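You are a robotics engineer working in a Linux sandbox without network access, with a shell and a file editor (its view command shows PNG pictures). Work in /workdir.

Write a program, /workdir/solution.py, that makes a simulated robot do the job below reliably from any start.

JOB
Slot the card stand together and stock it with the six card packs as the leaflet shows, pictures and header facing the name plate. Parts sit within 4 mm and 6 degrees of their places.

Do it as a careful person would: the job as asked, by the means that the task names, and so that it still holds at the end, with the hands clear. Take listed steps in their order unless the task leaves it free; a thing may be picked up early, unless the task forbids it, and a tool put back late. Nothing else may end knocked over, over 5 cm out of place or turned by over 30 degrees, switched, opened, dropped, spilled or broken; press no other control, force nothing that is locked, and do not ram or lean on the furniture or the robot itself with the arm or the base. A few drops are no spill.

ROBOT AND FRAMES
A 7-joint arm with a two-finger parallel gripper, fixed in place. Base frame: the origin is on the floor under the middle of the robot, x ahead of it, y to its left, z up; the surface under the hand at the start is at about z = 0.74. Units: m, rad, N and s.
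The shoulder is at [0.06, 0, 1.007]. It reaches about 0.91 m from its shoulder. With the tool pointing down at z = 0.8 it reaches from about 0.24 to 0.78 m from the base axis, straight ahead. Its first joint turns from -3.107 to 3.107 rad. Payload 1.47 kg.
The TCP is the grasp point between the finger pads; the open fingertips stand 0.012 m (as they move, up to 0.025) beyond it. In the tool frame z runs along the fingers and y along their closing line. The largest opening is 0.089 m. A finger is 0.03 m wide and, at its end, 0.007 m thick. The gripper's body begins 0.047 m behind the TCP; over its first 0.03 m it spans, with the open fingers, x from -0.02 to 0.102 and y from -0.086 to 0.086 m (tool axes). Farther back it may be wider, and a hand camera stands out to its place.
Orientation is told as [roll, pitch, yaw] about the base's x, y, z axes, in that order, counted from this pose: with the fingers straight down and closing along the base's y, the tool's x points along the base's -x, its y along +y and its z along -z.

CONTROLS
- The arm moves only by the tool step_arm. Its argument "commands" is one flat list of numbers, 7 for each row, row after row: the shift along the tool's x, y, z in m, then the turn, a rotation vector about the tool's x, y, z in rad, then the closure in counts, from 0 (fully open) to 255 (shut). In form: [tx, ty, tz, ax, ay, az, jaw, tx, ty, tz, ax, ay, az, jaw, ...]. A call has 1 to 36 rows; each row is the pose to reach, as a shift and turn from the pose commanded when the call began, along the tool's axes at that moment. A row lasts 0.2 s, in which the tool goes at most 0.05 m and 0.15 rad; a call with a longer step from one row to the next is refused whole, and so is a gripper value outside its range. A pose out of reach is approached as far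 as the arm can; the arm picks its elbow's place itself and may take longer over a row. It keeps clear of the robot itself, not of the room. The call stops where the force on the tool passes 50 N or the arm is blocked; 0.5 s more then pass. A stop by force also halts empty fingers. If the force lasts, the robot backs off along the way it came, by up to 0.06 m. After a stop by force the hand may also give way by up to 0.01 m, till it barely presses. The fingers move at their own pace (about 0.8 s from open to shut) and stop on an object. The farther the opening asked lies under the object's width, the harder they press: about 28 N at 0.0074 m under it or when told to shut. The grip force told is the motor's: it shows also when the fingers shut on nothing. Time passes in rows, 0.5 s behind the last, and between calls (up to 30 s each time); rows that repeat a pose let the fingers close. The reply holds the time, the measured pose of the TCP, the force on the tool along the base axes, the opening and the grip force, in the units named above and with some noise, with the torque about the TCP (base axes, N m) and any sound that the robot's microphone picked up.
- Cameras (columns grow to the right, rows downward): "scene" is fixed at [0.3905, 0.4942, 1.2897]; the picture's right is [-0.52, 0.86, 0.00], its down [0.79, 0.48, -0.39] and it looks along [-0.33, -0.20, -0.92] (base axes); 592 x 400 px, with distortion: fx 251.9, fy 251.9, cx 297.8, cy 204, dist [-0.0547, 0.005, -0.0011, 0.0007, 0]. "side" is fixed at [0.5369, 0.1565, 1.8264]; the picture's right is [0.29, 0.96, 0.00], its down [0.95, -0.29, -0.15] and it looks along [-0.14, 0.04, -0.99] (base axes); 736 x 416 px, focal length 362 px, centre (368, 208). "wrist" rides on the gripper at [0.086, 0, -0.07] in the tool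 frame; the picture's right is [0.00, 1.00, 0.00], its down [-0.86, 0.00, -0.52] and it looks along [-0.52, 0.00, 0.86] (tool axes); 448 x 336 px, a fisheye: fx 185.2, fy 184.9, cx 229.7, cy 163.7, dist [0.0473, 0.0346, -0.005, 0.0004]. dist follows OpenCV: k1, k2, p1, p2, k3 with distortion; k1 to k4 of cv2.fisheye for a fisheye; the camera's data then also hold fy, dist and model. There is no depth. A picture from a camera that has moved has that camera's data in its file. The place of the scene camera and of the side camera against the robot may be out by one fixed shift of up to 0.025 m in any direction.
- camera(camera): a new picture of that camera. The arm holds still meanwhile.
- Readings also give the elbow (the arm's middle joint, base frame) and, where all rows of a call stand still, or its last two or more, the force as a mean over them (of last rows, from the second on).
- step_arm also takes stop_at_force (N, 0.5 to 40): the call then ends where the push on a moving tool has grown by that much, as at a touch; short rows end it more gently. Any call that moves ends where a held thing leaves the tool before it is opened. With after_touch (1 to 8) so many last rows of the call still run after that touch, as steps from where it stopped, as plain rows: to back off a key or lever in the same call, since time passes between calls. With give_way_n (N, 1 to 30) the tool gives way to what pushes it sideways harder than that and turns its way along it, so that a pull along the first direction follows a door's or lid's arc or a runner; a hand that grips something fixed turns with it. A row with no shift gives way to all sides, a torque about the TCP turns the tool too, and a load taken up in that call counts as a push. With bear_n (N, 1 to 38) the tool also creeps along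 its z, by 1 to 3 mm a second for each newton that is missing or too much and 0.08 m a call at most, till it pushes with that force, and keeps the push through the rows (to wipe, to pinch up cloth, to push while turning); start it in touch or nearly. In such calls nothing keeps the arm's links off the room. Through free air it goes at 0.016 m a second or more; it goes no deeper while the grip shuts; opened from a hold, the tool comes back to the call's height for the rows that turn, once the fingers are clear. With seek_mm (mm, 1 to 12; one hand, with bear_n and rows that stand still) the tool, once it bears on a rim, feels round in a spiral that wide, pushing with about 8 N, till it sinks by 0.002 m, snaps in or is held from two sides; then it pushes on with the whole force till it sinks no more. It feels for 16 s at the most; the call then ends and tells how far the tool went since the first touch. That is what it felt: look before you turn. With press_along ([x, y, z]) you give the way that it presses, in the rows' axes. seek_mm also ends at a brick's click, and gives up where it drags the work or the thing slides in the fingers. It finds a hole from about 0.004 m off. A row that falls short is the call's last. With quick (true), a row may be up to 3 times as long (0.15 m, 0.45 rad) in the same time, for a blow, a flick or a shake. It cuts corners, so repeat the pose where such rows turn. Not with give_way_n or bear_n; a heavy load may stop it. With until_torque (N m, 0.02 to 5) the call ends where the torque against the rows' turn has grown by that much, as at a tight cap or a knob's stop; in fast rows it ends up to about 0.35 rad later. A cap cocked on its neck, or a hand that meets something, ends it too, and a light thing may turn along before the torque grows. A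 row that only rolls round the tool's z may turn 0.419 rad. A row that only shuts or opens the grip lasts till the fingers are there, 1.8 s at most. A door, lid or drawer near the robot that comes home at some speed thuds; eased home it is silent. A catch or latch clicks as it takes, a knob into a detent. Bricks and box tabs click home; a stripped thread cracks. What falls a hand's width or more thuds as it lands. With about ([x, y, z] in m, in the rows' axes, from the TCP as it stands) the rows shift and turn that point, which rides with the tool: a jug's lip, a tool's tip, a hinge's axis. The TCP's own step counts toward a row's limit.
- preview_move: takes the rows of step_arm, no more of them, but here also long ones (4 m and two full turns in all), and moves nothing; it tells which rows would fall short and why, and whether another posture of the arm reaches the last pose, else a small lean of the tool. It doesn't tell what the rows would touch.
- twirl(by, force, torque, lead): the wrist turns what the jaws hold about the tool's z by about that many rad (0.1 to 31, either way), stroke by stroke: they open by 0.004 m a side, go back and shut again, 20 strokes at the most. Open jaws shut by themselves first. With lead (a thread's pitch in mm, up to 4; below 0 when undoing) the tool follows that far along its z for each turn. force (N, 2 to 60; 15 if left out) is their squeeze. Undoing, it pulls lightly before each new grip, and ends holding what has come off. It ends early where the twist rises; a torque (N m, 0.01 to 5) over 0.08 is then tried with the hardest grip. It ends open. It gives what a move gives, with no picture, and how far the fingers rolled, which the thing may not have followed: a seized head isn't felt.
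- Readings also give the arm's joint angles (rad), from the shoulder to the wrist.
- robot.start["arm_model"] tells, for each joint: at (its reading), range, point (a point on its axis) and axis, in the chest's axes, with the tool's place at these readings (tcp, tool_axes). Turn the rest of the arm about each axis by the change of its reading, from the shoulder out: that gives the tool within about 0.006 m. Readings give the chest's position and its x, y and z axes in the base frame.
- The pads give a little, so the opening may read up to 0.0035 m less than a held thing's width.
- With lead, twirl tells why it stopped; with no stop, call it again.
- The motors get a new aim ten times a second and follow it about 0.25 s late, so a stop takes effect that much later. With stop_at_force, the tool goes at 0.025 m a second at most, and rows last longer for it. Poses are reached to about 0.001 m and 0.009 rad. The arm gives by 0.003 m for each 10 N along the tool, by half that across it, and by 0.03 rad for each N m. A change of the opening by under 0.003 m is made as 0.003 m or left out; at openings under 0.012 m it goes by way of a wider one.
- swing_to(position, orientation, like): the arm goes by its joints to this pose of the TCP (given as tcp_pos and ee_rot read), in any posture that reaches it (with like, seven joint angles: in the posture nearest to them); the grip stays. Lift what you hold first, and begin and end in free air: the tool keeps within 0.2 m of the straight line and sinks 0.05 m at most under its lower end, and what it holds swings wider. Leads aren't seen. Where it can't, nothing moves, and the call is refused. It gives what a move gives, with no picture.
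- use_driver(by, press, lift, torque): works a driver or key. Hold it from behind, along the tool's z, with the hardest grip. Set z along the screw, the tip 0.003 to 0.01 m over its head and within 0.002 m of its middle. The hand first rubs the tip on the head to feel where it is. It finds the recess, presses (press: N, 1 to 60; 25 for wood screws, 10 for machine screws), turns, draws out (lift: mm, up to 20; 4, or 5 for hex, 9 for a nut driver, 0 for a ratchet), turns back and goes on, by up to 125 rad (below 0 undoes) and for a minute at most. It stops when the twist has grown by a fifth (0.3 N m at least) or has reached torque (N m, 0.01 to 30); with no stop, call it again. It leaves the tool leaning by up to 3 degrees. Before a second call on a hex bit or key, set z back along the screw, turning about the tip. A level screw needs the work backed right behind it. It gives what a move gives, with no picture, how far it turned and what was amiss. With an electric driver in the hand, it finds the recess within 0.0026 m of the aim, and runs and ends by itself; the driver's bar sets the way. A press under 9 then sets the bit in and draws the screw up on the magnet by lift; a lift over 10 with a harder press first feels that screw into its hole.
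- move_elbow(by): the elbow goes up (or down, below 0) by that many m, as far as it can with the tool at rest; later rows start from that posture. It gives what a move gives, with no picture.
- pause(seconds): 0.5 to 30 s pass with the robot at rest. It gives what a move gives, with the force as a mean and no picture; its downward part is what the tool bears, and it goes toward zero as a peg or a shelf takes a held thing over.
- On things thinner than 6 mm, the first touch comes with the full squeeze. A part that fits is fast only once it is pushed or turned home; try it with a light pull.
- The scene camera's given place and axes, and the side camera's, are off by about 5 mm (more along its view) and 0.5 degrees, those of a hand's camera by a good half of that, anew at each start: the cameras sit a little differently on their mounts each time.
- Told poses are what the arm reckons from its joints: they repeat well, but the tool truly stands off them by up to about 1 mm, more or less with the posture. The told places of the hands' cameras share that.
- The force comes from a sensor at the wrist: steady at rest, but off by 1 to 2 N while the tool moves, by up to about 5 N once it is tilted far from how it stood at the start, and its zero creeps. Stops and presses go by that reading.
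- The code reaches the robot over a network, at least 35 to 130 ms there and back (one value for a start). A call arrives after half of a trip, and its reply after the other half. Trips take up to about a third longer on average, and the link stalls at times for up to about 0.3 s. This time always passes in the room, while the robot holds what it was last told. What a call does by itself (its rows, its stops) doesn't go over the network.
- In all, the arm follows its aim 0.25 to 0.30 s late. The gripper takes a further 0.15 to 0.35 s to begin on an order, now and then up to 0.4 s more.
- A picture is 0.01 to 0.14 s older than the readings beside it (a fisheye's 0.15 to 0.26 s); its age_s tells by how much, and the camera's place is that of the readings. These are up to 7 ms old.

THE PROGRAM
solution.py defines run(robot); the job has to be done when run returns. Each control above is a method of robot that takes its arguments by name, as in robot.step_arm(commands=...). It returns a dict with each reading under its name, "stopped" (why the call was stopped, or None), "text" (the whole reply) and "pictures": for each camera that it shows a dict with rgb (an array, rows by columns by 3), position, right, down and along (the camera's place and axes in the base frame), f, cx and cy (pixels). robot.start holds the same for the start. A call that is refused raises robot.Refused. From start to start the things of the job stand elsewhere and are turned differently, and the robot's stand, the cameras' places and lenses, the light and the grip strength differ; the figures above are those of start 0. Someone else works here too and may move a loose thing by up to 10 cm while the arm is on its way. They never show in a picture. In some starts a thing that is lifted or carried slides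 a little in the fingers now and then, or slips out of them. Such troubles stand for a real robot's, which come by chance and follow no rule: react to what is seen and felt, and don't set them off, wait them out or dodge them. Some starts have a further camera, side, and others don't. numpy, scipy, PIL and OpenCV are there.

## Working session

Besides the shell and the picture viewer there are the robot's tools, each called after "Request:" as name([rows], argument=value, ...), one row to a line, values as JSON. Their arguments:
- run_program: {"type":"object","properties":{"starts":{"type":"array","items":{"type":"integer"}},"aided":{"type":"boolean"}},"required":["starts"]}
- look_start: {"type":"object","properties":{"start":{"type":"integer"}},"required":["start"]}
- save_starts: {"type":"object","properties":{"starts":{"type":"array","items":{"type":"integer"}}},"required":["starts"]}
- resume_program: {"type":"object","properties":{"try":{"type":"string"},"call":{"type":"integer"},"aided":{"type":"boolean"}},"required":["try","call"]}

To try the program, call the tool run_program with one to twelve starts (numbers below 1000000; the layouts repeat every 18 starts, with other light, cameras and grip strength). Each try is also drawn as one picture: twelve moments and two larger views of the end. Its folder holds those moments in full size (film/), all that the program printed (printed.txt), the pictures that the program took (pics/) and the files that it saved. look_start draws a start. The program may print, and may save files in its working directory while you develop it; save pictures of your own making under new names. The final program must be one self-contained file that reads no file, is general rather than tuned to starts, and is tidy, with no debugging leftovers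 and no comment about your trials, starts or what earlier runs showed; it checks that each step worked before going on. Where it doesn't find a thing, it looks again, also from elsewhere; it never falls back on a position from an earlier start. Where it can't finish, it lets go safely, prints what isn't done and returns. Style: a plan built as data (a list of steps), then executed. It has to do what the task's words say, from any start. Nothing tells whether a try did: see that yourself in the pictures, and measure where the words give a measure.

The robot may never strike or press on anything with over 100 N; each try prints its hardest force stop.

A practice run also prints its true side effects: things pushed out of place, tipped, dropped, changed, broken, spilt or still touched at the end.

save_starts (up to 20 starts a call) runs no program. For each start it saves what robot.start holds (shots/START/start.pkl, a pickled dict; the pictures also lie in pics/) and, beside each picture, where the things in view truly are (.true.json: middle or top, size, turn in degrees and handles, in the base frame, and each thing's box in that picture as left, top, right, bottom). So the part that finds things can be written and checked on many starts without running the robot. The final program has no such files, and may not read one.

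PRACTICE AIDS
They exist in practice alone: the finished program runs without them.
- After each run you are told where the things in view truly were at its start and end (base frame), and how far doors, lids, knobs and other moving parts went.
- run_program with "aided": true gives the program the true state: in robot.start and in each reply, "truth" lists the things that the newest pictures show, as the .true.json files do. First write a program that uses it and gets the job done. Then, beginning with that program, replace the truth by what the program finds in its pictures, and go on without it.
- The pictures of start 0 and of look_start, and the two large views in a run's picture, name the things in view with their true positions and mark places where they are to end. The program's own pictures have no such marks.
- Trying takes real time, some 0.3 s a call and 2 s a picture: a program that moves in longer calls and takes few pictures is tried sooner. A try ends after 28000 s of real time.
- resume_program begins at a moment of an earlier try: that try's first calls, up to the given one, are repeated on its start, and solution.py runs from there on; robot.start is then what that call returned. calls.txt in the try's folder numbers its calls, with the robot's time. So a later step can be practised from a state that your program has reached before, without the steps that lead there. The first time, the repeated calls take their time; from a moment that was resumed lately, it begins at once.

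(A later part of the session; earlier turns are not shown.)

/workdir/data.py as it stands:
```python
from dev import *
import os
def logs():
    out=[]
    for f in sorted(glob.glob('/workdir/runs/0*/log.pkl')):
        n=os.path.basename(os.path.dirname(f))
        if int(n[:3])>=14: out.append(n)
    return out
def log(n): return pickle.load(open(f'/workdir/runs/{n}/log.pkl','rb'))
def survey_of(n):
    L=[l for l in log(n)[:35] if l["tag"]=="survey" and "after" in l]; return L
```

```bash
cd /workdir && sed -n 1470,1720p solution.py
```

```text
# ---------------------------------------------------------------- keeping track of the bench

SWAY = give(1.2, 1.2, 0.8, 0.1, 0.1, 0.1)
MOUNTING = give(2, 2, 3, 0.3, 0.3, 0.3)
SEATED = give(0.7, 0.7, 0.4, 0.7, 0.7, 0.5)
STANDING = give(0.4, 0.4, 0, 0, 0, 0.2)
TOLERANCE = 3.2 * MM, 5 * DEG

# Where the camera goes to survey the bench, and what it looks at, in the bench's frame.
VIEWS = (((0.15, -0.22, 0.36), (0.17, -0.18, 0)), ((0.38, -0.25, 0.34), (0.33, -0.15, 0)),
         ((0.43, -0.02, 0.34), (0.33, -0.07, 0)), ((0.15, 0.04, 0.34), (0.22, -0.03, 0)),
         ((-0.12, 0.0, 0.36), (-0.12, -0.06, 0)), ((-0.31, -0.19, 0.36), (-0.24, -0.14, 0)))


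def looseness(body):
    """How far a thing at rest may be from where it is thought to be."""
    return SEATED if body.parent else leeway(body, 1.5, 1.5 if settled(body) is None else 0.3)


class Watcher:
    """Moves the hand and its camera about, and keeps a picture of the bench in mind."""

    def __init__(self, robot):
        self.arm = Arm(robot)
        self.mount = Body("camera", None, CAMERA)
        self.things, self.missing, self.placed = [], [], {}
        self.bench = self.rack = self.plinth = self.white = self.held = None
        self.rounds = itertools.cycle(((-100, 0, 100), (-70, 30, 130), (-130, -30, 70)))

    def room(self, *without):
        return Room([body for body in self.things if body not in without])

    def loose(self):
        return [body for body in self.things if body.shape in GRIPS and body.parent is None]

    def movable(self):
        """The things that may move by themselves: not the bench, nor the parts that later ones have built in."""
        built_in = [body for body in list(self.placed.values())[:-1] if body.shape is not PACK]
        return [body for body in self.things[2:] if body not in built_in]

    def go(self, pose, speed=0.14, floor=MAT + 0.085):
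        """Takes the hand, with what it holds, over everything to a pose."""
        arm = self.arm
        load = [(np.eye(4), hand_boxes(round(arm.width, 3)))]
        arm.correct(arm.told)
        if self.held:
            load.append((self.held.local, self.held.shape.boxes))
        else:
            arm.unwind()
        up, across, down = route(self.room(self.held), load, arm.aim, pose, arm.spin, floor)
        if lean_of(pose) > 30 * DEG and down:
            arm.follow([arm.aim, *up, *across], speed)
            arm.raise_elbow()
            up = across = []
        arm.follow([*up, *across, *down, pose], speed)
        arm.raise_elbow()

    def spread(self, width):
        """Sets the opening, after lifting the hand as far as that needs."""
        room, arm = self.room(), self.arm
        lifts = [shift(z=height) @ arm.aim for height in np.arange(0, 0.1, 0.01)]
        clear = next((pose for pose in lifts if room.gap(pose, hand_boxes(width)) > 0.003), lifts[0])
        if clear is not lifts[0]:
            arm.move(clear)
        arm.open_to(width)

    def look(self):
        picture = self.arm.look(self.mount)
        if self.held:
            self.held.parent = picture.hand
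        return picture

    def measure(self, free):
        """Takes a picture, places the hand by all that it shows, and fits what is free."""
        picture = self.look()
        found = fit([picture], self.things[2:], self.things, {picture.hand: SWAY, **free})
        self.arm.correct(picture.hand.pose)
        return picture, found

    def views(self, sights):
        """Pictures from these places, or from as little higher as leaves the hand room."""
        pictures, room = [], self.room()
        for eye, target, spins in sights:
            for pose in (vantage(eye + lift * Z, target, spins) for lift in np.arange(0, 0.16, 0.02)):
                if min(room.gap(pose, hand_boxes(0.004)), room.arm_gap(pose)) > 0.027:
                    self.go(pose, floor=MAT + 0.17)
                    pictures.append(self.look())
                    break
        return pictures

    def circle(self, target, spins=(-100, 0, 100)):
        """Pictures of a place from several sides."""
        bearing = np.arctan2(target[1], target[0] - SHOULDER[0])
        return self.views((target + 0.27 * Z + 0.11 * turn(Z, bearing + spin * DEG)[:3, 0], target, (spin,))
                          for spin in sorted(spins, reverse=bool(self.arm.spin > 0)))

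    def tour(self, spins=range(-150, 151, 30)):
        """Pictures of the whole bench."""
        return self.views((*apply(self.bench.pose, view), spins) for view in VIEWS)

    def find_bench(self):
        """Looks down from high up till it has seen the whole mat. Gives the last picture."""
        blue, bearing = blue_ground(self.look()), to_polar(self.arm.aim)[1]
        for swing in (0, 0, 25, -25, 60, -60, 100, -100):
            if blue.sum() > 300:
                bearing = np.arctan2(*(GROUND[blue].mean(0) - SHOULDER)[1::-1])
            eye = apply(flat(SHOULDER[0], 0, 1.2, np.clip(bearing + swing * DEG, -2.6, 2.6)), 0.44 * X)
            pose = vantage(eye, eye - Z, (0,), 0)
            self.arm.follow(sum(arch_over(self.arm.aim, pose, 1.09, self.arm.spin), []), 0.16)
            picture = self.look()
            blue |= blue_ground(picture)
            pose = mat_frame(GROUND[blue]) if blue.sum() > 2000 else None
            if pose is not None:
                self.bench = Body("bench", BENCH, pose)
                self.things = [self.bench, Body("leaflet", LEAFLET, pose @ LEAFLET_PLACE)]
                return picture
        raise Trouble("the mat is nowhere to be seen")

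    def calibrate(self, pictures):
        """Fits mat, leaflet and the camera's mount together, from several guesses of how deep the camera sits."""
        bench, leaflet = self.things
        guess, fits = bench.pose, []
        for depth in (-11, -6, -1, 4, 9):
            bench.local, leaflet.local, self.mount.local = guess, guess @ LEAFLET_PLACE, CAMERA @ shift(z=depth * MM)
            for size in (6, 3):
                free = {bench: give(size, size, yaw=size / 6), leaflet: give(size, size, size / 3, 1, 0, size / 6),
                        self.mount: MOUNTING}
                found = fit(pictures, self.things, self.things, free)
            fits.append((sum(found.values())[0].sum(), depth, bench.local, leaflet.local, self.mount.local))
        bench.local, leaflet.local, self.mount.local = max(fits)[2:]

    def adjust(self, pictures, mount=False):
        """Fits all things, and the hand in each picture, to these pictures."""
        free = {self.mount: MOUNTING} if mount else {}
        free.update({picture.hand: 0.6 * SWAY for picture in pictures})
        free.update({body: looseness(body) for body in self.movable()})
        return fit(pictures, self.things[2:], self.things, free)

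    def lose(self, body):
        """Notes that a thing, with what rides on it, is not where it was."""
        self.missing.append([body] + [other for other in self.things if body in other.chain()[1:]])
        self.things = [other for other in self.things if other not in self.missing[-1]]

    def hints(self, body):
        """Where a lost thing is likely to be: where it was, and the slots and places that take it."""
        poses = [body.pose] if body.pose[2, 3] else []
        if poses and body.shape in GRIPS:
            poses += [self.rack.pose @ slot for name, slot in RACK_SLOTS if name == body.name]
            poses += [self.place(step) for step in FITTINGS if step.part == body.name]
        return poses

    def place(self, step):
        return self.plinth.pose @ shift(*np.multiply(step.place, MM))

    def in_place(self, step, body, distance, angle):
        middle = shift(*body.shape.boxes[:, 0].mean(0))
        errors = [apart(self.place(step) @ flip @ middle, body.pose @ middle) for flip in FLIPS[:1 + step.reversible]]
        return np.less(errors, (distance, angle)).all(1).any()

    def read(self, pictures, body):
        """Sets a pack's pose right by its print. Tells whether it had been wrong."""
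        change = true_turn(pictures, body, self.things) if body.shape is PACK else None
        if change is not None:
            body.local = body.local @ change
        return change is not None

    def locate(self, pictures):
        """Searches these pictures for what is missing, for as long as that finds more."""
        found = []
        while self.missing:
            sights, count = [Sight(picture, self.white, self.things) for picture in pictures], len(found)
            for family in list(self.missing):
                body, before = family[0], family[0].pose
                if find(sights, family, self.things, self.hints(body)):
                    self.missing.remove(family)
                    self.things += family
                    found.append((body, before))
                    for sight, member in itertools.product(sights, family):
                        sight.cover(member.name, member.pose, member.shape.boxes)
                else:
                    body.put(before)
            if len(found) == count:
                break
        for body, before in found:
            pose = settled(body)
            body.put(body.pose if pose is None else pose)
            if body.shape is PACK:
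                body.put(max(body.pose @ QUARTERS, key=lambda pose: pose[:3, 2] @ before[:3, 2]))
                self.read(pictures, body)

    def search(self, pictures, *targets):
        """Locates what is missing. While something is not found, looks round the targets, then over the whole bench."""
        self.locate(pictures)
        further = [functools.partial(self.circle, target, (-150, -50, 50, 150)) for target in targets]
        for more in further + [functools.partial(self.tour, spins) for spins in ((-30, 0, 30), (-120, 120))]:
            if self.missing:
                pictures = pictures + more()
                self.locate(pictures)
        return pictures

    def survey(self):
        """Finds the bench, then the rack with its panels and the plinth, then the shelves and the packs."""
        self.arm.open_to(0.004)
        pictures = [self.find_bench(), *self.tour()]
        self.white = white_of(pictures)
        self.calibrate(pictures)
        self.rack, self.plinth = Body("rack", RACK, np.eye(4)), Body("plinth", PLINTH, np.eye(4))
        panels = [Body(name, SHAPES[name], slot, self.rack) for name, slot in RACK_SLOTS]
        self.missing = [[self.rack, *panels], [self.plinth]]
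        pictures = self.search(pictures)
        if self.missing:
            raise Trouble(f"the {self.missing[0][0].name} is nowhere to be seen")
        pictures += self.circle(self.plinth.pose[:3, 3])
        self.adjust(pictures, mount=True)
        self.missing = [[Body(step.part, SHAPES[step.part], np.eye(4))]
                        for step in FITTINGS[::-1] if SHAPES[step.part] in (SHELF, PACK)]
        self.adjust(self.search(pictures), mount=True)

    def take_stock(self, target):
        """Looks round a place, finds again what has moved, and notes which parts are still in the stand.

        The boards in the stand lie in shade: one counts as gone only if it is looked at, and then found elsewhere.
        """
        self.spread(0.004)
        pictures = self.circle(target, next(self.rounds))
        shaded = [body for body in self.placed.values() if body.shape is not PACK]
        for body, found in self.adjust(pictures).items():
            judged = body not in shaded or np.linalg.norm(body.pose[:3, 3] - target) < 0.02
            if judged and body in self.movable() and amiss(found, 0.6 if body in self.loose() else 0.45):
                self.lose(body)
        pictures = self.search(pictures, target)
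        for family in [family for family in self.missing if family[0] in shaded]:
            self.missing.remove(family)
            self.things += family
        self.adjust(pictures)
        for step, body in list(self.placed.items()):
            if body not in self.things or not self.in_place(step, body, 0.008, 10 * DEG):
                body.put(self.placed.pop(step).pose)
        for step, body in itertools.product(FITTINGS, self.loose()):
            if body.name == step.part and step not in self.placed and self.in_place(step, body, *TOLERANCE):
                self.placed[step] = body
        for body in self.placed.values():
            body.put(body.pose, self.plinth)
        return pictures


# ---------------------------------------------------------------- handling the parts

RELEASED = give(1.2, 1.2, 2, 1, 1, 0.8)
NUDGES = ((0, 0), (0, 0), (0.9, 0), (-0.9, 0), (0, 1), (0, -1), (0.9, 1), (-0.9, -1), (0.9, -1), (-0.9, 1))
WIDE_NUDGES = [(0, y) for y in (0, 0, 1, -1, 2, -2, 3, -3, 0)]
```

```bash
cd /workdir && sed -n 1720,2063p solution.py
```

```text
WIDE_NUDGES = [(0, y) for y in (0, 0, 1, -1, 2, -2, 3, -3, 0)]


class Worker(Watcher):
    """Carries out the steps of the plan."""

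    def __init__(self, robot):
        super().__init__(robot)
        self.grip = self.origin = self.focus = None
        self.redone, self.failed = [], []

    # ------------------------------------------------------------ what to do next

    def to_come(self, steps):
        """The parts that these steps will add to the stand."""
        return [Body(step.part, SHAPES[step.part], self.place(step)) for step in steps if step not in self.placed]

    def goals(self, step, room):
        """The spots in the stand that would do for a step."""
        stand, shape = self.plinth.pose, SHAPES[step.part]
        way = [stand[:3, :3] @ offset * MM for offset in step.way]
        aim = self.place(step) @ shift(*np.multiply(step.aim, MM))
        back = stand[:3, 1] * (1 if shape in STANCES else 4)
        return [Spot(room, shape, aim @ flip, way, back=back) for flip in FLIPS[:1 + step.reversible]]

    def start(self, body, *without):
        """Where a part rests, as a spot to take it from. Grips that have failed on it cost more."""
        spot, widths = Spot(self.room(body, *without), body.shape, body.pose, taking=True), GRIPS[body.shape][1]
        for grip in (grip for other, grip in self.failed if other is body):
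            spot.guess += 0.7 * (widths == widths[grip]) + 1.5 * (np.arange(len(widths)) == grip)
        return spot

    def stops(self, room, shape, *keep_off):
        """All stopovers for a part that are clear of these spaces."""
        stops = fixture_stops(room, shape, self.rack) + mat_stops(room, shape, self.bench.pose)
        stops += fixture_stops(room, shape, self.plinth)
        return [stop for stop in stops if all(stop[0].itself.gap(*space) > 0.018 for space in keep_off)]

    def in_the_way(self, steps):
        """The loose parts that lie where these steps are to put theirs."""
        parts = self.to_come(steps)
        return [body for body in self.loose() if parts and Room(parts).gap(body.pose, body.shape.boxes) < 0.005]

    def step_for(self, body):
        return next(step for step in FITTINGS if step.part == body.name and step not in self.placed)

    def aside(self, body, *keep_off):
        """The move by which a part is best set aside for later, clear of these spaces, or None."""
        step, start = self.step_for(body), self.start(body)
        later = Room(start.room.bodies + self.to_come(FITTINGS[:FITTINGS.index(step)]))
        goals = self.goals(step, later)
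        grip, goal = plan_grip(start, goals, lambda: self.stops(later, body.shape, *keep_off), direct=False)
        if goal is None and not self.placed and body.shape not in STANCES:
            tops = [self.plinth.pose @ turn(Z, yaw * DEG) @ RESTS[body.shape][0] for yaw in range(0, 360, 15)]
            grip, goal = best_grip(start, [Spot(start.room, body.shape, top) for top in tops])[1:]
        return goal and (self.shift_part, body, grip, goal, None)

    def moves(self, step):
        """The moves that would bring a step nearer, best first. A move is a method and its arguments."""
        yield from (self.aside(body) for body in self.in_the_way([step]) if body.name != step.part)
        options = []
        for body in self.things:
            if body.name == step.part and body not in self.placed.values():
                start = self.start(body)
                goals, distance = self.goals(step, start.room), np.linalg.norm(body.pose[:3, 3] - SHOULDER)
                urgent = body in self.in_the_way(FITTINGS) or body.pose[2, 2] < 0.99
                options.append((min(best_grip(start, goals)[0], 20) + distance - 30 * urgent, body, start, goals))
        options.sort(key=lambda option: option[0])
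        for _, body, start, goals in options:
            grip, goal = plan_grip(start, goals, lambda: self.stops(start.room, body.shape))
            yield goal and (self.shift_part, body, grip, goal, step if goal in goals else None)
        for (_, body, _, _), other in itertools.product(options, self.things):
            near = apart(body.pose, other.pose)[0] < 0.3
            if near and other.shape in GRIPS and other not in (body, *self.placed.values()):
                yield from self.unblock(body, [other])
        for body in (body for body in self.loose() if body.name == step.part):
            yield from self.way_out(body)

    def make_room(self, others, width, *tools):
        """Moves that take some of these parts out of the space that hand and arm need at these poses."""
        spaces = [space for tool in tools for space in [(tool, hand_boxes(width)), *arm_links(tool)]]
        return (self.aside(other, *spaces) for other in others
                if min(Room([other]).gap(*space) for space in spaces) < 0.014)

    def unblock(self, body, others):
        """Moves that make room for a grip which would fit a part if it were not for these others."""
        freed = self.start(body, *others)
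        goals = self.goals(self.step_for(body), freed.room)
        grip, goal = plan_grip(freed, goals, lambda: self.stops(freed.room, body.shape))
        if goal:
            tools = freed.tools[grip], freed.tools[grip] @ STAND_OFF, goal.tools[grip]
            yield from self.make_room(others, opening(GRIPS[body.shape][1][grip]), *tools)

    def way_out(self, body):
        """For a part that no grip fits: a push after which one does, else moves that make room for a grip or a push."""
        for others in ([], [other for other in self.loose() if other is not body]):
            yield from self.unblock(body, others) if others else ()
            room = self.room(body, *others)
            goals, stops = self.goals(self.step_for(body), room), self.stops(room, body.shape)
            for spot, first, last in pushes(room, body):
                if plan_grip(spot, goals, stops.copy)[1]:
                    yield from self.make_room(others, 0.004, first, last)
                    yield not others and (self.push, body, first, last)
                    break

    def advance(self, moves):
        """Makes the first of these moves. Tells whether there was one."""
        for action, *arguments in filter(None, moves):
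            action(*arguments)
            return True
        return False

    # ------------------------------------------------------------ one move

    def confirm(self, body):
        """Measures a part that is about to be taken, and checks the others in view. Gives the picture."""
        for _ in range(3):
            before = body.pose
            picture, found = self.measure({body: looseness(body)})
            for other in [body, *self.loose()]:
                if amiss(found[other], 0.6 if other is body else 0.45):
                    self.focus = other.pose[:3, 3]
                    self.lose(other)
                    raise Trouble(f"the {other.name} is not where it was")
            if apart(before, body.pose)[0] < 0.003:
                break
        return picture

    def take(self, body, grip):
        """Picks a part up. Leaves it, and gives False, if it turns out to stand another way round."""
        arm, (pose, width, _) = self.arm, (column[grip] for column in GRIPS[body.shape])
        self.focus = body.pose[:3, 3]
        self.spread(opening(width))
        self.go(body.pose @ pose @ STAND_OFF)
        picture = self.confirm(body)
        if self.read([picture], body):
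            return False
        arm.move(body.pose @ pose @ shift(z=-0.03))
        touched = arm.feel(body.pose @ pose, 6)
        miss = untwist(inverse(body.pose @ pose) @ arm.tool)
        self.held, self.grip, self.origin = body, grip, body.pose
        body.local, body.parent = inverse(pose @ twist(miss * (1, 0, 1, 0, 1, 0))), picture.hand
        if touched:
            raise Trouble(f"the fingers met something on their way to the {body.name}")
        arm.open_to(max(0.0, width - (0.006 if body.shape is PACK else 0.008)))
        gripped = max(0.0015, width - 0.0052) < arm.width < width + 0.002
        if not gripped or amiss(self.measure({body: self.slack(0, 0.4)})[1][body], 0.5):
            raise Trouble(f"the fingers missed the {body.name}")
        arm.holding = arm.width
        if arm.feel(shift(z=0.018) @ arm.aim, 12):
            raise Trouble(f"the {body.name} is caught")
        return True

    def slack(self, slide, swing):
        """The give of the held part in the fingers, if it may have slid down and swung by so many mm and degrees."""
        axes = self.held.local[:3, :3]
        closing, down = np.abs(axes[1]), np.abs((self.arm.tool[2, :3] * (1, 0, 1)) @ axes)
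        return give(*(0.8 - 0.3 * closing + slide * down + (swing - 0.4) * (1 - closing)),
                    *(0.4 + (swing - 0.4) * (0.3 + 0.7 * closing)))

    def measure_load(self):
        """Measures the held part against the stand. It counts as swung only if that fits the picture clearly better."""
        body = self.held
        picture, found = self.measure({self.plinth: STANDING, body: self.slack(2, 0.4)})
        steady, seat = share(found[body]), body.local
        swung = share(fit([picture], [body], self.things, {body: self.slack(4, 4)})[body])
        if swung < max(steady + 0.15, 0.7):
            body.local = seat
            if amiss(found[body], 0.4):
                raise Trouble(f"the {body.name} has shifted in the fingers")

    def was_in_slot(self):
        """Whether a panel that has stopped too high has only slid in the fingers: then it stops higher by the slot."""
        arm, low, level = self.arm, self.arm.aim, self.arm.tool[2, 3]
        beside = shift(*0.005 * (low @ self.held.local)[:3, self.held.shape.boxes[0, 1].argmin()]) @ low
        arm.follow([shift(z=0.022) @ low, shift(z=0.022) @ beside], 0.03)
        arm.feel(beside, 5, 0.02)
        return arm.tool[2, 3] - level > 0.007

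    def put(self, goal, step=None):
        """Sets the held part down: in the stand if a step is given, else on a stopover."""
        arm, body, anchor = self.arm, self.held, self.plinth if step else self.bench
        seat, width = inverse(anchor.pose) @ goal.pose, GRIPS[body.shape][1][self.grip]

        def tool_at(offset):
            return shift(*offset) @ anchor.pose @ seat @ inverse(body.local)

        def go_down(nudge):
            for k, offset in enumerate(goal.way):
                if k and arm.feel(tool_at(offset + nudge), 5):
                    return
                if k < 2:
                    self.measure_load()
                    arm.move(tool_at(offset + nudge), 0.03)
            room, ends = self.room(body), [tool_at(nudge - sink * Z) for sink in np.arange(6, -8, -1) * MM]
            arm.feel(next((end for end in ends if room.gap(end, hand_boxes(width), 0.004) > 0), ends[-1]), 5, 0.02)

        self.go(tool_at(goal.way[0]), 0.1)
        self.focus = goal.pose[:3, 3]
        for nudge in NUDGES if step else WIDE_NUDGES:
            go_down(anchor.pose[:3, :2] @ nudge * MM)
            short = arm.tool[2, 3] - tool_at(0 * Z)[2, 3]
            if short < min(0.011, goal.way[0][2] / 3.5):
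                break
            if short < 0.024 and body.shape in STANCES and self.was_in_slot():
                body.local = shift(*-short * arm.tool[2, :3]) @ body.local
            arm.move(shift(z=tool_at(goal.way[0])[2, 3] - arm.aim[2, 3]) @ arm.aim, 0.04)
        else:
            raise Trouble(f"the {body.name} does not go in")
        arm.open_to(opening(width, True))
        self.held = None
        body.put(anchor.pose @ seat, self.plinth if step else None)
        if step:
            self.placed[step] = body
        arm.move(arm.aim @ STAND_OFF, 0.05)
        picture, found = self.measure({self.plinth: STANDING, body: RELEASED if step else looseness(body)})
        if amiss(found[body], 0.5 if step else 0.65) or step and not self.in_place(step, body, *TOLERANCE):
            self.review(self.take_stock(self.focus), [step])
        elif self.read([picture], body):
            self.review([], [step])

    def shift_part(self, body, grip, goal, step):
        """Carries out one move, and remembers the grip if it fails."""
        try:
            if self.take(body, grip):
                self.put(goal, step)
        except Trouble:
            self.failed += [(body, grip)] if self.held else []
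            raise

    def push(self, body, first, last):
        """Slides a part along with the shut fingers, and looks where it has got to."""
        arm = self.arm
        self.focus = body.pose[:3, 3]
        self.spread(0.004)
        self.go(shift(z=0.04) @ first)
        self.confirm(body)
        if arm.feel(first, 5):
            raise Trouble(f"the fingers met something on their way to the {body.name}")
        arm.feel(last, 8)
        self.focus = self.focus + (arm.tool - first)[:3, 3]
        arm.move(shift(*0.005 * unit((first - last)[:3, 3]) + 0.003 * Z) @ arm.aim)
        self.lose(body)
        self.take_stock(self.focus)

    def review(self, pictures, steps):
        """Takes those of these steps as not done whose part sits badly and can be taken out again."""
        for step, body in [(step, self.placed[step]) for step in steps if step in self.placed]:
            self.read(pictures, body)
            if not self.in_place(step, body, *TOLERANCE) and body in self.movable() and self.redone.count(step) < 2:
                start = self.start(body)
                if best_grip(start, [start])[2]:
                    self.redone.append(step)
                    body.put(self.placed.pop(step).pose)

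    # ------------------------------------------------------------ the steps

    def gather(self):
        """Fetches the loose parts that lie at the edge of the arm's reach or will be screened by the stand."""
        def effort(body, bodies):
            spot = Spot(Room(bodies), body.shape, body.pose, taking=True)
            return best_grip(spot, [spot])[0] / 2

        for _ in range(8):
            fixed = [body for body in self.things if body not in self.loose()]
            screened = [body for body in self.loose()
                        if effort(body, fixed + self.to_come(FITTINGS)) > max(effort(body, fixed) + 1.5, 5)]
            far = [body for body in self.loose() if radius_of(body.pose) > 0.81]
            if not self.advance(map(self.aside, self.in_the_way(FITTINGS) + screened + far)):
                return

    def install(self, step):
        """Brings a part to its place, by way of stopovers if need be, after any earlier one that has come out."""
        for _ in range(12):
            due = next((due for due in FITTINGS[:FITTINGS.index(step) + 1] if due not in self.placed), None)
            if due is None:
                return
            if not self.advance(self.moves(due)):
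                raise Trouble(f"no {due.part} can be taken")
        raise Trouble(f"the {step.part} does not get to its place")

    def inspect(self):
        """Looks the finished stand over, and mends what can be mended."""
        self.review(self.take_stock(apply(self.plinth.pose, 0.07 * Z)), FITTINGS)
        self.install(FITTINGS[-1])

    # ------------------------------------------------------------ when something goes wrong

    def free_hand(self):
        """Puts what is held back or on a stopover, failing that straight down, and lifts the hand clear."""
        arm, focus = self.arm, self.focus
        with contextlib.suppress(*TROUBLES):
            if arm.holding:
                arm.feel(shift(z=0.03) @ arm.aim, 10)
                room, shape = self.room(self.held), self.held.shape
                spots = [Spot(room, shape, self.origin), *(put for put, _ in self.stops(room, shape))]
                self.put(min(spots, key=lambda spot: spot.cost(self.grip) + (spot is not spots[0])))
                self.focus = focus
        with contextlib.suppress(*TROUBLES):
            if arm.holding:
                arm.feel(shift(z=TABLE - arm.aim[2, 3]) @ arm.aim, 5)
        if self.held:
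            body, self.held = self.held, None
            body.put(arm.tool @ body.local)
            self.focus = np.r_[body.pose[:2, 3], MAT + 0.03]
            body.put(self.origin)
            self.lose(body)
        if self.grip is not None or arm.jaw:
            arm.open_to(arm.width + 0.012)
        arm.feel(shift(z=0.05) @ arm.aim, 10)

    def attempt(self, step):
        """Carries a step out, taking stock and trying again after each trouble. Gives the last trouble, or None."""
        action, last = getattr(self, step.action), None
        for _ in range(8):
            try:
                if last:
                    self.free_hand()
                if last and step.action != "survey":
                    self.take_stock(self.plinth.pose[:3, 3] if self.focus is None else self.focus)
                return action(step) if step.part else action()
            except TROUBLES as trouble:
                last = trouble
        return last

    def withdraw(self):
        """Lets go safely of anything still held and raises the hand well clear."""
        with contextlib.suppress(*TROUBLES):
            self.free_hand()
        with contextlib.suppress(*TROUBLES):
            self.arm.follow([self.arm.aim, *arch_over(self.arm.aim, self.arm.aim, 1.05, self.arm.spin)[0]], 0.1)


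def run(robot):
    worker = Worker(robot)
    for step in PLAN:
        trouble = worker.attempt(step)
        if trouble:
            print(f"Stopped at: {step.action} {step.part}".strip() + f", because {trouble}.")
            break
    worker.withdraw()
    undone = [step.part for step in FITTINGS
              if step not in worker.placed or not worker.in_place(step, worker.placed[step], 4 * MM, 6 * DEG)]
    print("Not in place: " + ", ".join(undone) if undone else "The stand is built and stocked.")
```

```bash
cd /workdir && cp solution.py final_v2.py && cat t49.py
```

```text
# true end errors from the last truth in aided logs
from data import *
def errors(T):
    pl=[t for t in T if 'plinth' in t['name']][0]; P=flat(*pl['centre'][:2],.764,pl['yaw']*DEG); out=[]
    for st in FITTINGS:
        sh=SHAPES[st.part]; lo=(sh.boxes[:,0]-sh.boxes[:,1]).min(0); hi=(sh.boxes[:,0]+sh.boxes[:,1]).max(0); want=np.array(st.place)*MM+(lo+hi)/2
        key='side' if 'side' in st.part else st.part.split(' pack')[0]
        c=[(np.linalg.norm(apply(inverse(P),t['centre'])-want),t['tilt'],abs(wrap((t['yaw']-pl['yaw'])*DEG*(1+st.reversible))/(1+st.reversible))/DEG,apply(inverse(P),t['centre'])-want) for t in T if key in t['name']]
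        out.append(min(c,key=lambda c:c[0]) if c else (9,0,0,0))
    return out
if __name__=='__main__':
  for n in logs():
    if n[:3] in sys.argv[1:]:
        L=log(n); T={}
        T=max((l['truth'] for l in L[-3:]),key=len); e=errors(T)
        print(n,len(T),' '.join(f'{x[0]*1000:.1f}' for x in e),'| tilt',max(abs(x[1]) for x in e),'yaw',round(max(x[2] for x in e)))
```

Request:
run_program(starts=[110,111,112,113,114,115,116,117,118,119])

```text
start 110: the program ran to its end; ended at 1101 s after 489 calls; force stops 0; side effects: none; picture: runs/042_start110/film.png
truly, at the start (base frame, m): stand plinth middle [0.53, 0.276, 0.755], turned -45.0 degrees; stepped side middle [0.365, 0.464, 0.824], turned -135.0 degrees; stepped side middle [0.409, 0.508, 0.824], turned -135.0 degrees; low rail middle [0.269, 0.368, 0.771], turned -45.0 degrees; tall rail middle [0.301, 0.4, 0.788], turned -45.0 degrees; tall rail middle [0.332, 0.431, 0.788], turned -45.0 degrees; header panel middle [0.445, 0.544, 0.814], turned -45.0 degrees; divided shelf middle [0.764, 0.156, 0.772], turned -45.0 degrees; strawberry card pack middle [0.758, -0.031, 0.784], turned 110.0 degrees; strawberry card pack middle [0.731, -0.146, 0.75], turned -157.0 degrees; divided shelf middle [0.802, 0.035, 0.772], turned 145.0 degrees; sunflower card pack middle [0.887, 0.194, 0.784], turned -26.0 degrees; sunflower card pack middle [0.632, -0.038, 0.784], turned -79.0 degrees; divided shelf middle [0.629, 0.375, 0.772], turned -45.0 degrees; rose card pack middle [0.672, 0.148, 0.784], turned -42.0 degrees; rose card pack middle [0.692, 0.035, 0.784], turned 120.0 degrees
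truly, at the end (base frame, m): stand plinth middle [0.53, 0.276, 0.755], turned -45.0 degrees; stepped side middle [0.473, 0.333, 0.825], turned -45.0 degrees; stepped side middle [0.588, 0.219, 0.825], turned -45.0 degrees; low rail middle [0.493, 0.238, 0.786], turned 135.0 degrees; tall rail middle [0.518, 0.264, 0.803], turned 135.0 degrees; tall rail middle [0.543, 0.288, 0.837], turned 135.0 degrees; header panel middle [0.567, 0.313, 0.897], turned -45.0 degrees; divided shelf middle [0.505, 0.251, 0.796], turned -45.0 degrees; strawberry card pack middle [0.536, 0.219, 0.813], turned -45.0 degrees; strawberry card pack middle [0.474, 0.281, 0.813], turned -45.0 degrees; divided shelf middle [0.555, 0.3, 0.864], turned 135.0 degrees; sunflower card pack middle [0.499, 0.306, 0.847], turned -45.0 degrees; sunflower card pack middle [0.561, 0.244, 0.847], turned -45.0 degrees; divided shelf middle [0.531, 0.276, 0.83], turned 135.0 degrees; rose card pack middle [0.524, 0.331, 0.881], turned -45.0 degrees; rose card pack middle [0.586, 0.27, 0.881], turned -45.0 degrees
The stand is built and stocked.

start 111: the program ran to its end; ended at 681 s after 327 calls; force stops 0; side effects: none; picture: runs/042_start111/film.png
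truly, at the start (base frame, m): stand plinth middle [0.46, 0.205, 0.755], turned -45.0 degrees; stepped side middle [0.295, 0.393, 0.824], turned -135.0 degrees; stepped side middle [0.338, 0.437, 0.824], turned -135.0 degrees; low rail middle [0.198, 0.297, 0.771], turned -45.0 degrees; tall rail middle [0.23, 0.329, 0.788], turned -45.0 degrees; tall rail middle [0.262, 0.361, 0.788], turned -45.0 degrees; header panel middle [0.375, 0.474, 0.814], turned -45.0 degrees; divided shelf middle [0.693, 0.085, 0.772], turned -45.0 degrees; strawberry card pack middle [0.555, 0.032, 0.784], turned -42.0 degrees; strawberry card pack middle [0.631, 0.012, 0.784], turned -53.0 degrees; divided shelf middle [0.803, 0.147, 0.772], turned -142.0 degrees; sunflower card pack middle [0.783, -0.002, 0.784], turned 73.0 degrees; sunflower card pack middle [0.681, -0.029, 0.784], turned -131.0 degrees; divided shelf middle [0.62, 0.226, 0.772], turned 136.0 degrees; rose card pack middle [0.485, -0.048, 0.784], turned -49.0 degrees; rose card pack middle [0.718, -0.082, 0.784], turned -145.0 degrees
truly, at the end (base frame, m): stand plinth middle [0.46, 0.206, 0.755], turned -45.0 degrees; stepped side middle [0.404, 0.264, 0.825], turned -45.0 degrees; stepped side middle [0.518, 0.149, 0.825], turned -45.0 degrees; low rail middle [0.423, 0.169, 0.786], turned 135.0 degrees; tall rail middle [0.448, 0.194, 0.803], turned 135.0 degrees; tall rail middle [0.473, 0.219, 0.837], turned -45.0 degrees; header panel middle [0.498, 0.243, 0.897], turned -45.0 degrees; divided shelf middle [0.486, 0.231, 0.864], turned -45.0 degrees; strawberry card pack middle [0.406, 0.214, 0.813], turned -45.0 degrees; strawberry card pack middle [0.467, 0.152, 0.813], turned -45.0 degrees; divided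 shelf middle [0.436, 0.183, 0.796], turned 135.0 degrees; sunflower card pack middle [0.491, 0.175, 0.847], turned -45.0 degrees; sunflower card pack middle [0.43, 0.237, 0.847], turned -45.0 degrees; divided shelf middle [0.46, 0.207, 0.83], turned -45.0 degrees; rose card pack middle [0.454, 0.262, 0.881], turned -45.0 degrees; rose card pack middle [0.516, 0.201, 0.881], turned -45.0 degrees
The stand is built and stocked.

start 112: the program ran to its end; ended at 691 s after 340 calls; force stops 0; side effects: none; picture: runs/042_start112/film.png
truly, at the start (base frame, m): stand plinth middle [0.495, 0.265, 0.755], turned 56.0 degrees; stepped side middle [0.368, 0.431, 0.824], turned -135.0 degrees; stepped side middle [0.412, 0.475, 0.824], turned -135.0 degrees; low rail middle [0.272, 0.335, 0.771], turned -45.0 degrees; tall rail middle [0.304, 0.366, 0.788], turned -45.0 degrees; tall rail middle [0.336, 0.398, 0.788], turned -45.0 degrees; header panel middle [0.448, 0.512, 0.814], turned -45.0 degrees; divided shelf middle [0.768, 0.124, 0.772], turned -45.0 degrees; strawberry card pack middle [0.63, 0.07, 0.784], turned -42.0 degrees; strawberry card pack middle [0.632, -0.038, 0.784], turned -115.0 degrees; divided shelf middle [0.881, 0.161, 0.772], turned 17.0 degrees; sunflower card pack middle [0.757, 0.035, 0.784], turned -42.0 degrees; sunflower card pack middle [0.757, -0.036, 0.784], turned 126.0 degrees; divided shelf middle [0.679, 0.247, 0.772], turned 44.0 degrees; rose card pack middle [0.676, 0.116, 0.784], turned -42.0 degrees; rose card pack middle [0.722, -0.096, 0.784], turned -129.0 degrees
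truly, at the end (base frame, m): stand plinth middle [0.495, 0.265, 0.755], turned 56.0 degrees; stepped side middle [0.449, 0.199, 0.825], turned 55.0 degrees; stepped side middle [0.541, 0.333, 0.825], turned 55.0 degrees; low rail middle [0.538, 0.236, 0.786], turned 56.0 degrees; tall rail middle [0.509, 0.256, 0.803], turned -124.0 degrees; tall rail middle [0.48, 0.276, 0.837], turned -124.0 degrees; header panel middle [0.451, 0.295, 0.897], turned 56.0 degrees; divided shelf middle [0.523, 0.246, 0.796], turned 56.0 degrees; strawberry card pack middle [0.549, 0.282, 0.813], turned 55.0 degrees; strawberry card pack middle [0.5, 0.211, 0.813], turned 56.0 degrees; divided shelf middle [0.466, 0.286, 0.864], turned -124.0 degrees; sunflower card pack middle [0.47, 0.23, 0.847], turned 56.0 degrees; sunflower card pack middle [0.519, 0.302, 0.847], turned 55.0 degrees; divided shelf middle [0.494, 0.266, 0.83], turned -124.0 degrees; rose card pack middle [0.442, 0.25, 0.881], turned 56.0 degrees; rose card pack middle [0.49, 0.322, 0.881], turned 56.0 degrees
The stand is built and stocked.

start 113: the program ran to its end; ended at 922 s after 405 calls; force stops 0; side effects: none; picture: runs/042_start113/film.png
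truly, at the start (base frame, m): stand plinth middle [0.395, 0.319, 0.755], turned -155.0 degrees; stepped side middle [0.259, 0.5, 0.824], turned -135.0 degrees; stepped side middle [0.303, 0.543, 0.824], turned -135.0 degrees; low rail middle [0.163, 0.403, 0.771], turned -45.0 degrees; tall rail middle [0.194, 0.435, 0.788], turned -45.0 degrees; tall rail middle [0.226, 0.467, 0.788], turned -45.0 degrees; header panel middle [0.339, 0.58, 0.814], turned -45.0 degrees; divided shelf middle [0.63, 0.2, 0.772], turned 146.0 degrees; strawberry card pack middle [0.52, 0.138, 0.784], turned -42.0 degrees; strawberry card pack middle [0.615, -0.035, 0.784], turned 113.0 degrees; divided shelf middle [0.704, 0.237, 0.772], turned -45.0 degrees; sunflower card pack middle [0.789, 0.26, 0.784], turned -92.0 degrees; sunflower card pack middle [0.474, 0.092, 0.784], turned -49.0 degrees; divided shelf middle [0.523, 0.41, 0.772], turned -45.0 degrees; rose card pack middle [0.566, 0.184, 0.784], turned -42.0 degrees; rose card pack middle [0.73, 0.078, 0.784], turned -153.0 degrees
truly, at the end (base frame, m): stand plinth middle [0.395, 0.319, 0.755], turned -155.0 degrees; stepped side middle [0.469, 0.353, 0.825], turned -155.0 degrees; stepped side middle [0.322, 0.285, 0.825], turned -155.0 degrees; low rail middle [0.374, 0.366, 0.786], turned -155.0 degrees; tall rail middle [0.388, 0.334, 0.803], turned 25.0 degrees; tall rail middle [0.403, 0.303, 0.837], turned 25.0 degrees; header panel middle [0.418, 0.271, 0.897], turned -155.0 degrees; divided shelf middle [0.41, 0.286, 0.864], turned 25.0 degrees; strawberry card pack middle [0.341, 0.333, 0.813], turned -155.0 degrees; strawberry card pack middle [0.42, 0.37, 0.813], turned -156.0 degrees; divided shelf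 middle [0.396, 0.318, 0.83], turned 25.0 degrees; sunflower card pack middle [0.356, 0.301, 0.847], turned -156.0 degrees; sunflower card pack middle [0.435, 0.337, 0.847], turned -155.0 degrees; divided shelf middle [0.381, 0.35, 0.796], turned 25.0 degrees; rose card pack middle [0.449, 0.305, 0.881], turned -155.0 degrees; rose card pack middle [0.371, 0.269, 0.881], turned -155.0 degrees
The stand is built and stocked.

start 114: the program ran to its end; ended at 727 s after 372 calls; force stops 0; side effects: none; picture: runs/042_start114/film.png
truly, at the start (base frame, m): stand plinth middle [0.391, 0.175, 0.755], turned 149.0 degrees; stepped side middle [0.287, 0.416, 0.824], turned -135.0 degrees; stepped side middle [0.331, 0.46, 0.824], turned -135.0 degrees; low rail middle [0.191, 0.32, 0.771], turned -45.0 degrees; tall rail middle [0.222, 0.351, 0.788], turned -45.0 degrees; tall rail middle [0.254, 0.383, 0.788], turned -45.0 degrees; header panel middle [0.368, 0.496, 0.814], turned -45.0 degrees; divided shelf middle [0.685, 0.107, 0.772], turned -45.0 degrees; strawberry card pack middle [0.604, 0.064, 0.784], turned -114.0 degrees; strawberry card pack middle [0.598, -0.092, 0.784], turned 120.0 degrees; divided shelf middle [0.731, 0.153, 0.772], turned -45.0 degrees; sunflower card pack middle [0.747, -0.021, 0.784], turned 48.0 degrees; sunflower card pack middle [0.674, 0.001, 0.784], turned 131.0 degrees; divided shelf middle [0.551, 0.326, 0.772], turned -45.0 degrees; rose card pack middle [0.798, 0.154, 0.784], turned 126.0 degrees; rose card pack middle [0.542, 0.0, 0.784], turned -63.0 degrees
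truly, at the end (base frame, m): stand plinth middle [0.391, 0.175, 0.755], turned 149.0 degrees; stepped side middle [0.46, 0.133, 0.825], turned 149.0 degrees; stepped side middle [0.321, 0.217, 0.825], turned 149.0 degrees; low rail middle [0.418, 0.22, 0.786], turned -31.0 degrees; tall rail middle [0.4, 0.19, 0.803], turned -31.0 degrees; tall rail middle [0.382, 0.16, 0.837], turned -31.0 degrees; header panel middle [0.364, 0.13, 0.897], turned 149.0 degrees; divided shelf middle [0.408, 0.205, 0.796], turned -31.0 degrees; strawberry card pack middle [0.372, 0.227, 0.813], turned 149.0 degrees; strawberry card pack middle [0.446, 0.182, 0.813], turned 149.0 degrees; divided shelf middle [0.372, 0.145, 0.864], turned 149.0 degrees; sunflower card pack middle [0.428, 0.153, 0.847], turned 149.0 degrees; sunflower card pack middle [0.353, 0.198, 0.847], turned 149.0 degrees; divided shelf middle [0.39, 0.175, 0.83], turned -31.0 degrees; rose card pack middle [0.336, 0.169, 0.881], turned 149.0 degrees; rose card pack middle [0.41, 0.124, 0.881], turned 149.0 degrees
The stand is built and stocked.

start 115: the program ran to its end; ended at 745 s after 357 calls; force stops 0; side effects: none; picture: runs/042_start115/film.png
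truly, at the start (base frame, m): stand plinth middle [0.486, 0.253, 0.755], turned -41.0 degrees; stepped side middle [0.39, 0.484, 0.824], turned -137.0 degrees; stepped side middle [0.435, 0.527, 0.824], turned -137.0 degrees; low rail middle [0.291, 0.39, 0.771], turned -47.0 degrees; tall rail middle [0.323, 0.421, 0.788], turned -47.0 degrees; tall rail middle [0.356, 0.452, 0.788], turned -47.0 degrees; header panel middle [0.472, 0.562, 0.814], turned -47.0 degrees; divided shelf middle [0.78, 0.165, 0.772], turned -47.0 degrees; strawberry card pack middle [0.863, 0.063, 0.784], turned 7.0 degrees; strawberry card pack middle [0.634, 0.015, 0.784], turned -52.0 degrees; divided shelf middle [0.91, 0.187, 0.772], turned -93.0 degrees; sunflower card pack middle [0.696, 0.067, 0.784], turned 43.0 degrees; sunflower card pack middle [0.676, 0.145, 0.784], turned -143.0 degrees; divided shelf middle [0.604, 0.38, 0.772], turned 91.0 degrees; rose card pack middle [0.685, -0.096, 0.784], turned 124.0 degrees; rose card pack middle [0.741, -0.053, 0.784], turned 55.0 degrees
truly, at the end (base frame, m): stand plinth middle [0.486, 0.253, 0.755], turned -41.0 degrees; stepped side middle [0.426, 0.307, 0.825], turned -41.0 degrees; stepped side middle [0.547, 0.199, 0.825], turned -41.0 degrees; low rail middle [0.452, 0.214, 0.786], turned -42.0 degrees; tall rail middle [0.475, 0.24, 0.803], turned 139.0 degrees; tall rail middle [0.498, 0.267, 0.837], turned 139.0 degrees; header panel middle [0.521, 0.293, 0.897], turned -41.0 degrees; divided shelf middle [0.464, 0.227, 0.796], turned -41.0 degrees; strawberry card pack middle [0.496, 0.197, 0.813], turned -42.0 degrees; strawberry card pack middle [0.431, 0.255, 0.813], turned -41.0 degrees; divided shelf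 middle [0.51, 0.28, 0.864], turned -41.0 degrees; sunflower card pack middle [0.453, 0.281, 0.847], turned -41.0 degrees; sunflower card pack middle [0.519, 0.224, 0.847], turned -41.0 degrees; divided shelf middle [0.486, 0.254, 0.83], turned -41.0 degrees; rose card pack middle [0.477, 0.308, 0.881], turned -41.0 degrees; rose card pack middle [0.542, 0.25, 0.881], turned -41.0 degrees
The stand is built and stocked.

start 116: the program ran to its end; ended at 723 s after 368 calls; force stops 0; side effects: none; picture: runs/042_start116/film.png
truly, at the start (base frame, m): stand plinth middle [0.448, 0.146, 0.755], turned 78.0 degrees; stepped side middle [0.33, 0.358, 0.824], turned -135.0 degrees; stepped side middle [0.374, 0.402, 0.824], turned -135.0 degrees; low rail middle [0.233, 0.262, 0.771], turned -45.0 degrees; tall rail middle [0.265, 0.293, 0.788], turned -45.0 degrees; tall rail middle [0.297, 0.325, 0.788], turned -45.0 degrees; header panel middle [0.41, 0.438, 0.814], turned -45.0 degrees; divided shelf middle [0.728, 0.049, 0.772], turned -45.0 degrees; strawberry card pack middle [0.804, -0.071, 0.784], turned 41.0 degrees; strawberry card pack middle [0.766, -0.183, 0.753], turned 75.0 degrees; divided shelf middle [0.861, 0.091, 0.772], turned -148.0 degrees; sunflower card pack middle [0.718, -0.039, 0.784], turned -42.0 degrees; sunflower card pack middle [0.577, -0.03, 0.784], turned 32.0 degrees; divided shelf middle [0.594, 0.269, 0.772], turned -45.0 degrees; rose card pack middle [0.636, 0.042, 0.784], turned -42.0 degrees; rose card pack middle [0.653, -0.088, 0.784], turned 95.0 degrees
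truly, at the end (base frame, m): stand plinth middle [0.448, 0.146, 0.755], turned 78.0 degrees; stepped side middle [0.431, 0.067, 0.825], turned 78.0 degrees; stepped side middle [0.465, 0.225, 0.825], turned 78.0 degrees; low rail middle [0.499, 0.135, 0.786], turned -102.0 degrees; tall rail middle [0.465, 0.142, 0.803], turned 78.0 degrees; tall rail middle [0.431, 0.149, 0.837], turned -102.0 degrees; header panel middle [0.397, 0.157, 0.897], turned 78.0 degrees; divided shelf middle [0.414, 0.153, 0.864], turned 78.0 degrees; strawberry card pack middle [0.492, 0.18, 0.813], turned 78.0 degrees; strawberry card pack middle [0.473, 0.095, 0.813], turned 78.0 degrees; divided shelf middle [0.482, 0.139, 0.796], turned -102.0 degrees; sunflower card pack middle [0.458, 0.188, 0.847], turned 78.0 degrees; sunflower card pack middle [0.44, 0.104, 0.847], turned 78.0 degrees; divided shelf middle [0.447, 0.146, 0.83], turned 78.0 degrees; rose card pack middle [0.404, 0.111, 0.881], turned 78.0 degrees; rose card pack middle [0.424, 0.196, 0.881], turned 78.0 degrees
The stand is built and stocked.

start 117: the program ran to its end; ended at 721 s after 355 calls; force stops 0; side effects: none; picture: runs/042_start117/film.png
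truly, at the start (base frame, m): stand plinth middle [0.486, 0.257, 0.755], turned 54.0 degrees; stepped side middle [0.307, 0.453, 0.824], turned -131.0 degrees; stepped side middle [0.348, 0.5, 0.824], turned -131.0 degrees; low rail middle [0.218, 0.35, 0.771], turned -41.0 degrees; tall rail middle [0.248, 0.384, 0.788], turned -41.0 degrees; tall rail middle [0.277, 0.418, 0.788], turned -41.0 degrees; header panel middle [0.382, 0.539, 0.814], turned -41.0 degrees; divided shelf middle [0.727, 0.174, 0.772], turned -41.0 degrees; strawberry card pack middle [0.593, 0.111, 0.784], turned -38.0 degrees; strawberry card pack middle [0.676, 0.002, 0.784], turned 20.0 degrees; divided shelf middle [0.84, 0.242, 0.772], turned 23.0 degrees; sunflower card pack middle [0.723, 0.085, 0.784], turned -38.0 degrees; sunflower card pack middle [0.555, 0.049, 0.784], turned 62.0 degrees; divided shelf middle [0.565, 0.404, 0.772], turned -47.0 degrees; rose card pack middle [0.584, -0.031, 0.784], turned -49.0 degrees; rose card pack middle [0.771, 0.024, 0.784], turned -135.0 degrees
truly, at the end (base frame, m): stand plinth middle [0.486, 0.257, 0.755], turned 54.0 degrees; stepped side middle [0.438, 0.192, 0.825], turned 54.0 degrees; stepped side middle [0.534, 0.323, 0.825], turned 54.0 degrees; low rail middle [0.528, 0.226, 0.786], turned -126.0 degrees; tall rail middle [0.499, 0.247, 0.803], turned -126.0 degrees; tall rail middle [0.471, 0.268, 0.837], turned -126.0 degrees; header panel middle [0.443, 0.288, 0.897], turned 54.0 degrees; divided shelf middle [0.457, 0.278, 0.864], turned 54.0 degrees; strawberry card pack middle [0.488, 0.201, 0.813], turned 54.0 degrees; strawberry card pack middle [0.541, 0.271, 0.813], turned 54.0 degrees; divided shelf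 middle [0.485, 0.257, 0.83], turned 54.0 degrees; sunflower card pack middle [0.512, 0.292, 0.847], turned 54.0 degrees; sunflower card pack middle [0.46, 0.222, 0.847], turned 54.0 degrees; divided shelf middle [0.513, 0.237, 0.796], turned -127.0 degrees; rose card pack middle [0.432, 0.243, 0.881], turned 54.0 degrees; rose card pack middle [0.484, 0.313, 0.881], turned 54.0 degrees
The stand is built and stocked.

start 118: the program ran to its end; ended at 680 s after 331 calls; force stops 0; side effects: none; picture: runs/042_start118/film.png
truly, at the start (base frame, m): stand plinth middle [0.437, 0.243, 0.755], turned -129.0 degrees; stepped side middle [0.324, 0.421, 0.824], turned -134.0 degrees; stepped side middle [0.367, 0.465, 0.824], turned -134.0 degrees; low rail middle [0.229, 0.323, 0.771], turned -44.0 degrees; tall rail middle [0.26, 0.355, 0.788], turned -44.0 degrees; tall rail middle [0.292, 0.387, 0.788], turned -44.0 degrees; header panel middle [0.403, 0.502, 0.814], turned -44.0 degrees; divided shelf middle [0.727, 0.118, 0.772], turned -44.0 degrees; strawberry card pack middle [0.598, 0.054, 0.784], turned -74.0 degrees; strawberry card pack middle [0.699, -0.126, 0.783], turned 102.0 degrees; divided shelf middle [0.869, 0.179, 0.772], turned 75.0 degrees; sunflower card pack middle [0.737, 0.026, 0.784], turned -55.0 degrees; sunflower card pack middle [0.531, -0.017, 0.784], turned -27.0 degrees; divided shelf middle [0.59, 0.335, 0.772], turned -44.0 degrees; rose card pack middle [0.635, 0.109, 0.784], turned -41.0 degrees; rose card pack middle [0.714, -0.042, 0.784], turned 102.0 degrees
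truly, at the end (base frame, m): stand plinth middle [0.438, 0.243, 0.755], turned -129.0 degrees; stepped side middle [0.489, 0.305, 0.825], turned -129.0 degrees; stepped side middle [0.386, 0.18, 0.825], turned -129.0 degrees; low rail middle [0.397, 0.276, 0.786], turned 51.0 degrees; tall rail middle [0.424, 0.254, 0.803], turned -129.0 degrees; tall rail middle [0.452, 0.231, 0.837], turned -129.0 degrees; header panel middle [0.479, 0.209, 0.897], turned -129.0 degrees; divided shelf middle [0.466, 0.22, 0.864], turned -129.0 degrees; strawberry card pack middle [0.382, 0.232, 0.813], turned -130.0 degrees; strawberry card pack middle [0.439, 0.298, 0.813], turned -130.0 degrees; divided shelf middle [0.438, 0.242, 0.83], turned 51.0 degrees; sunflower card pack middle [0.41, 0.21, 0.847], turned -129.0 degrees; sunflower card pack middle [0.465, 0.277, 0.847], turned -129.0 degrees; divided shelf middle [0.411, 0.264, 0.796], turned 51.0 degrees; rose card pack middle [0.492, 0.254, 0.881], turned -130.0 degrees; rose card pack middle [0.437, 0.188, 0.881], turned -129.0 degrees
The stand is built and stocked.

start 119: the program ran to its end; ended at 703 s after 337 calls; force stops 0; side effects: none; picture: runs/042_start119/film.png
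truly, at the start (base frame, m): stand plinth middle [0.493, 0.207, 0.755], turned -138.0 degrees; stepped side middle [0.371, 0.399, 0.824], turned -134.0 degrees; stepped side middle [0.414, 0.443, 0.824], turned -134.0 degrees; low rail middle [0.276, 0.301, 0.771], turned -44.0 degrees; tall rail middle [0.307, 0.333, 0.788], turned -44.0 degrees; tall rail middle [0.339, 0.365, 0.788], turned -44.0 degrees; header panel middle [0.45, 0.48, 0.814], turned -44.0 degrees; divided shelf middle [0.797, 0.093, 0.772], turned 125.0 degrees; strawberry card pack middle [0.636, 0.04, 0.784], turned -41.0 degrees; strawberry card pack middle [0.634, -0.113, 0.784], turned -38.0 degrees; divided shelf middle [0.801, 0.178, 0.772], turned 140.0 degrees; sunflower card pack middle [0.771, 0.023, 0.784], turned -41.0 degrees; sunflower card pack middle [0.591, -0.006, 0.784], turned -48.0 degrees; divided shelf middle [0.663, 0.293, 0.772], turned 132.0 degrees; rose card pack middle [0.699, 0.075, 0.784], turned -112.0 degrees; rose card pack middle [0.813, -0.064, 0.784], turned -65.0 degrees
truly, at the end (base frame, m): stand plinth middle [0.493, 0.207, 0.755], turned -138.0 degrees; stepped side middle [0.554, 0.26, 0.825], turned -139.0 degrees; stepped side middle [0.433, 0.153, 0.825], turned -139.0 degrees; low rail middle [0.459, 0.246, 0.786], turned -138.0 degrees; tall rail middle [0.482, 0.219, 0.803], turned -138.0 degrees; tall rail middle [0.505, 0.193, 0.837], turned 42.0 degrees; header panel middle [0.528, 0.167, 0.897], turned -138.0 degrees; divided shelf middle [0.517, 0.18, 0.864], turned 41.0 degrees; strawberry card pack middle [0.502, 0.263, 0.813], turned -139.0 degrees; strawberry card pack middle [0.438, 0.205, 0.813], turned -138.0 degrees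; divided shelf middle [0.471, 0.233, 0.796], turned 42.0 degrees; sunflower card pack middle [0.461, 0.178, 0.847], turned -138.0 degrees; sunflower card pack middle [0.526, 0.236, 0.847], turned -139.0 degrees; divided shelf middle [0.494, 0.206, 0.83], turned -138.0 degrees; rose card pack middle [0.484, 0.151, 0.881], turned -139.0 degrees; rose card pack middle [0.549, 0.209, 0.881], turned -138.0 degrees
The stand is built and stocked.
```

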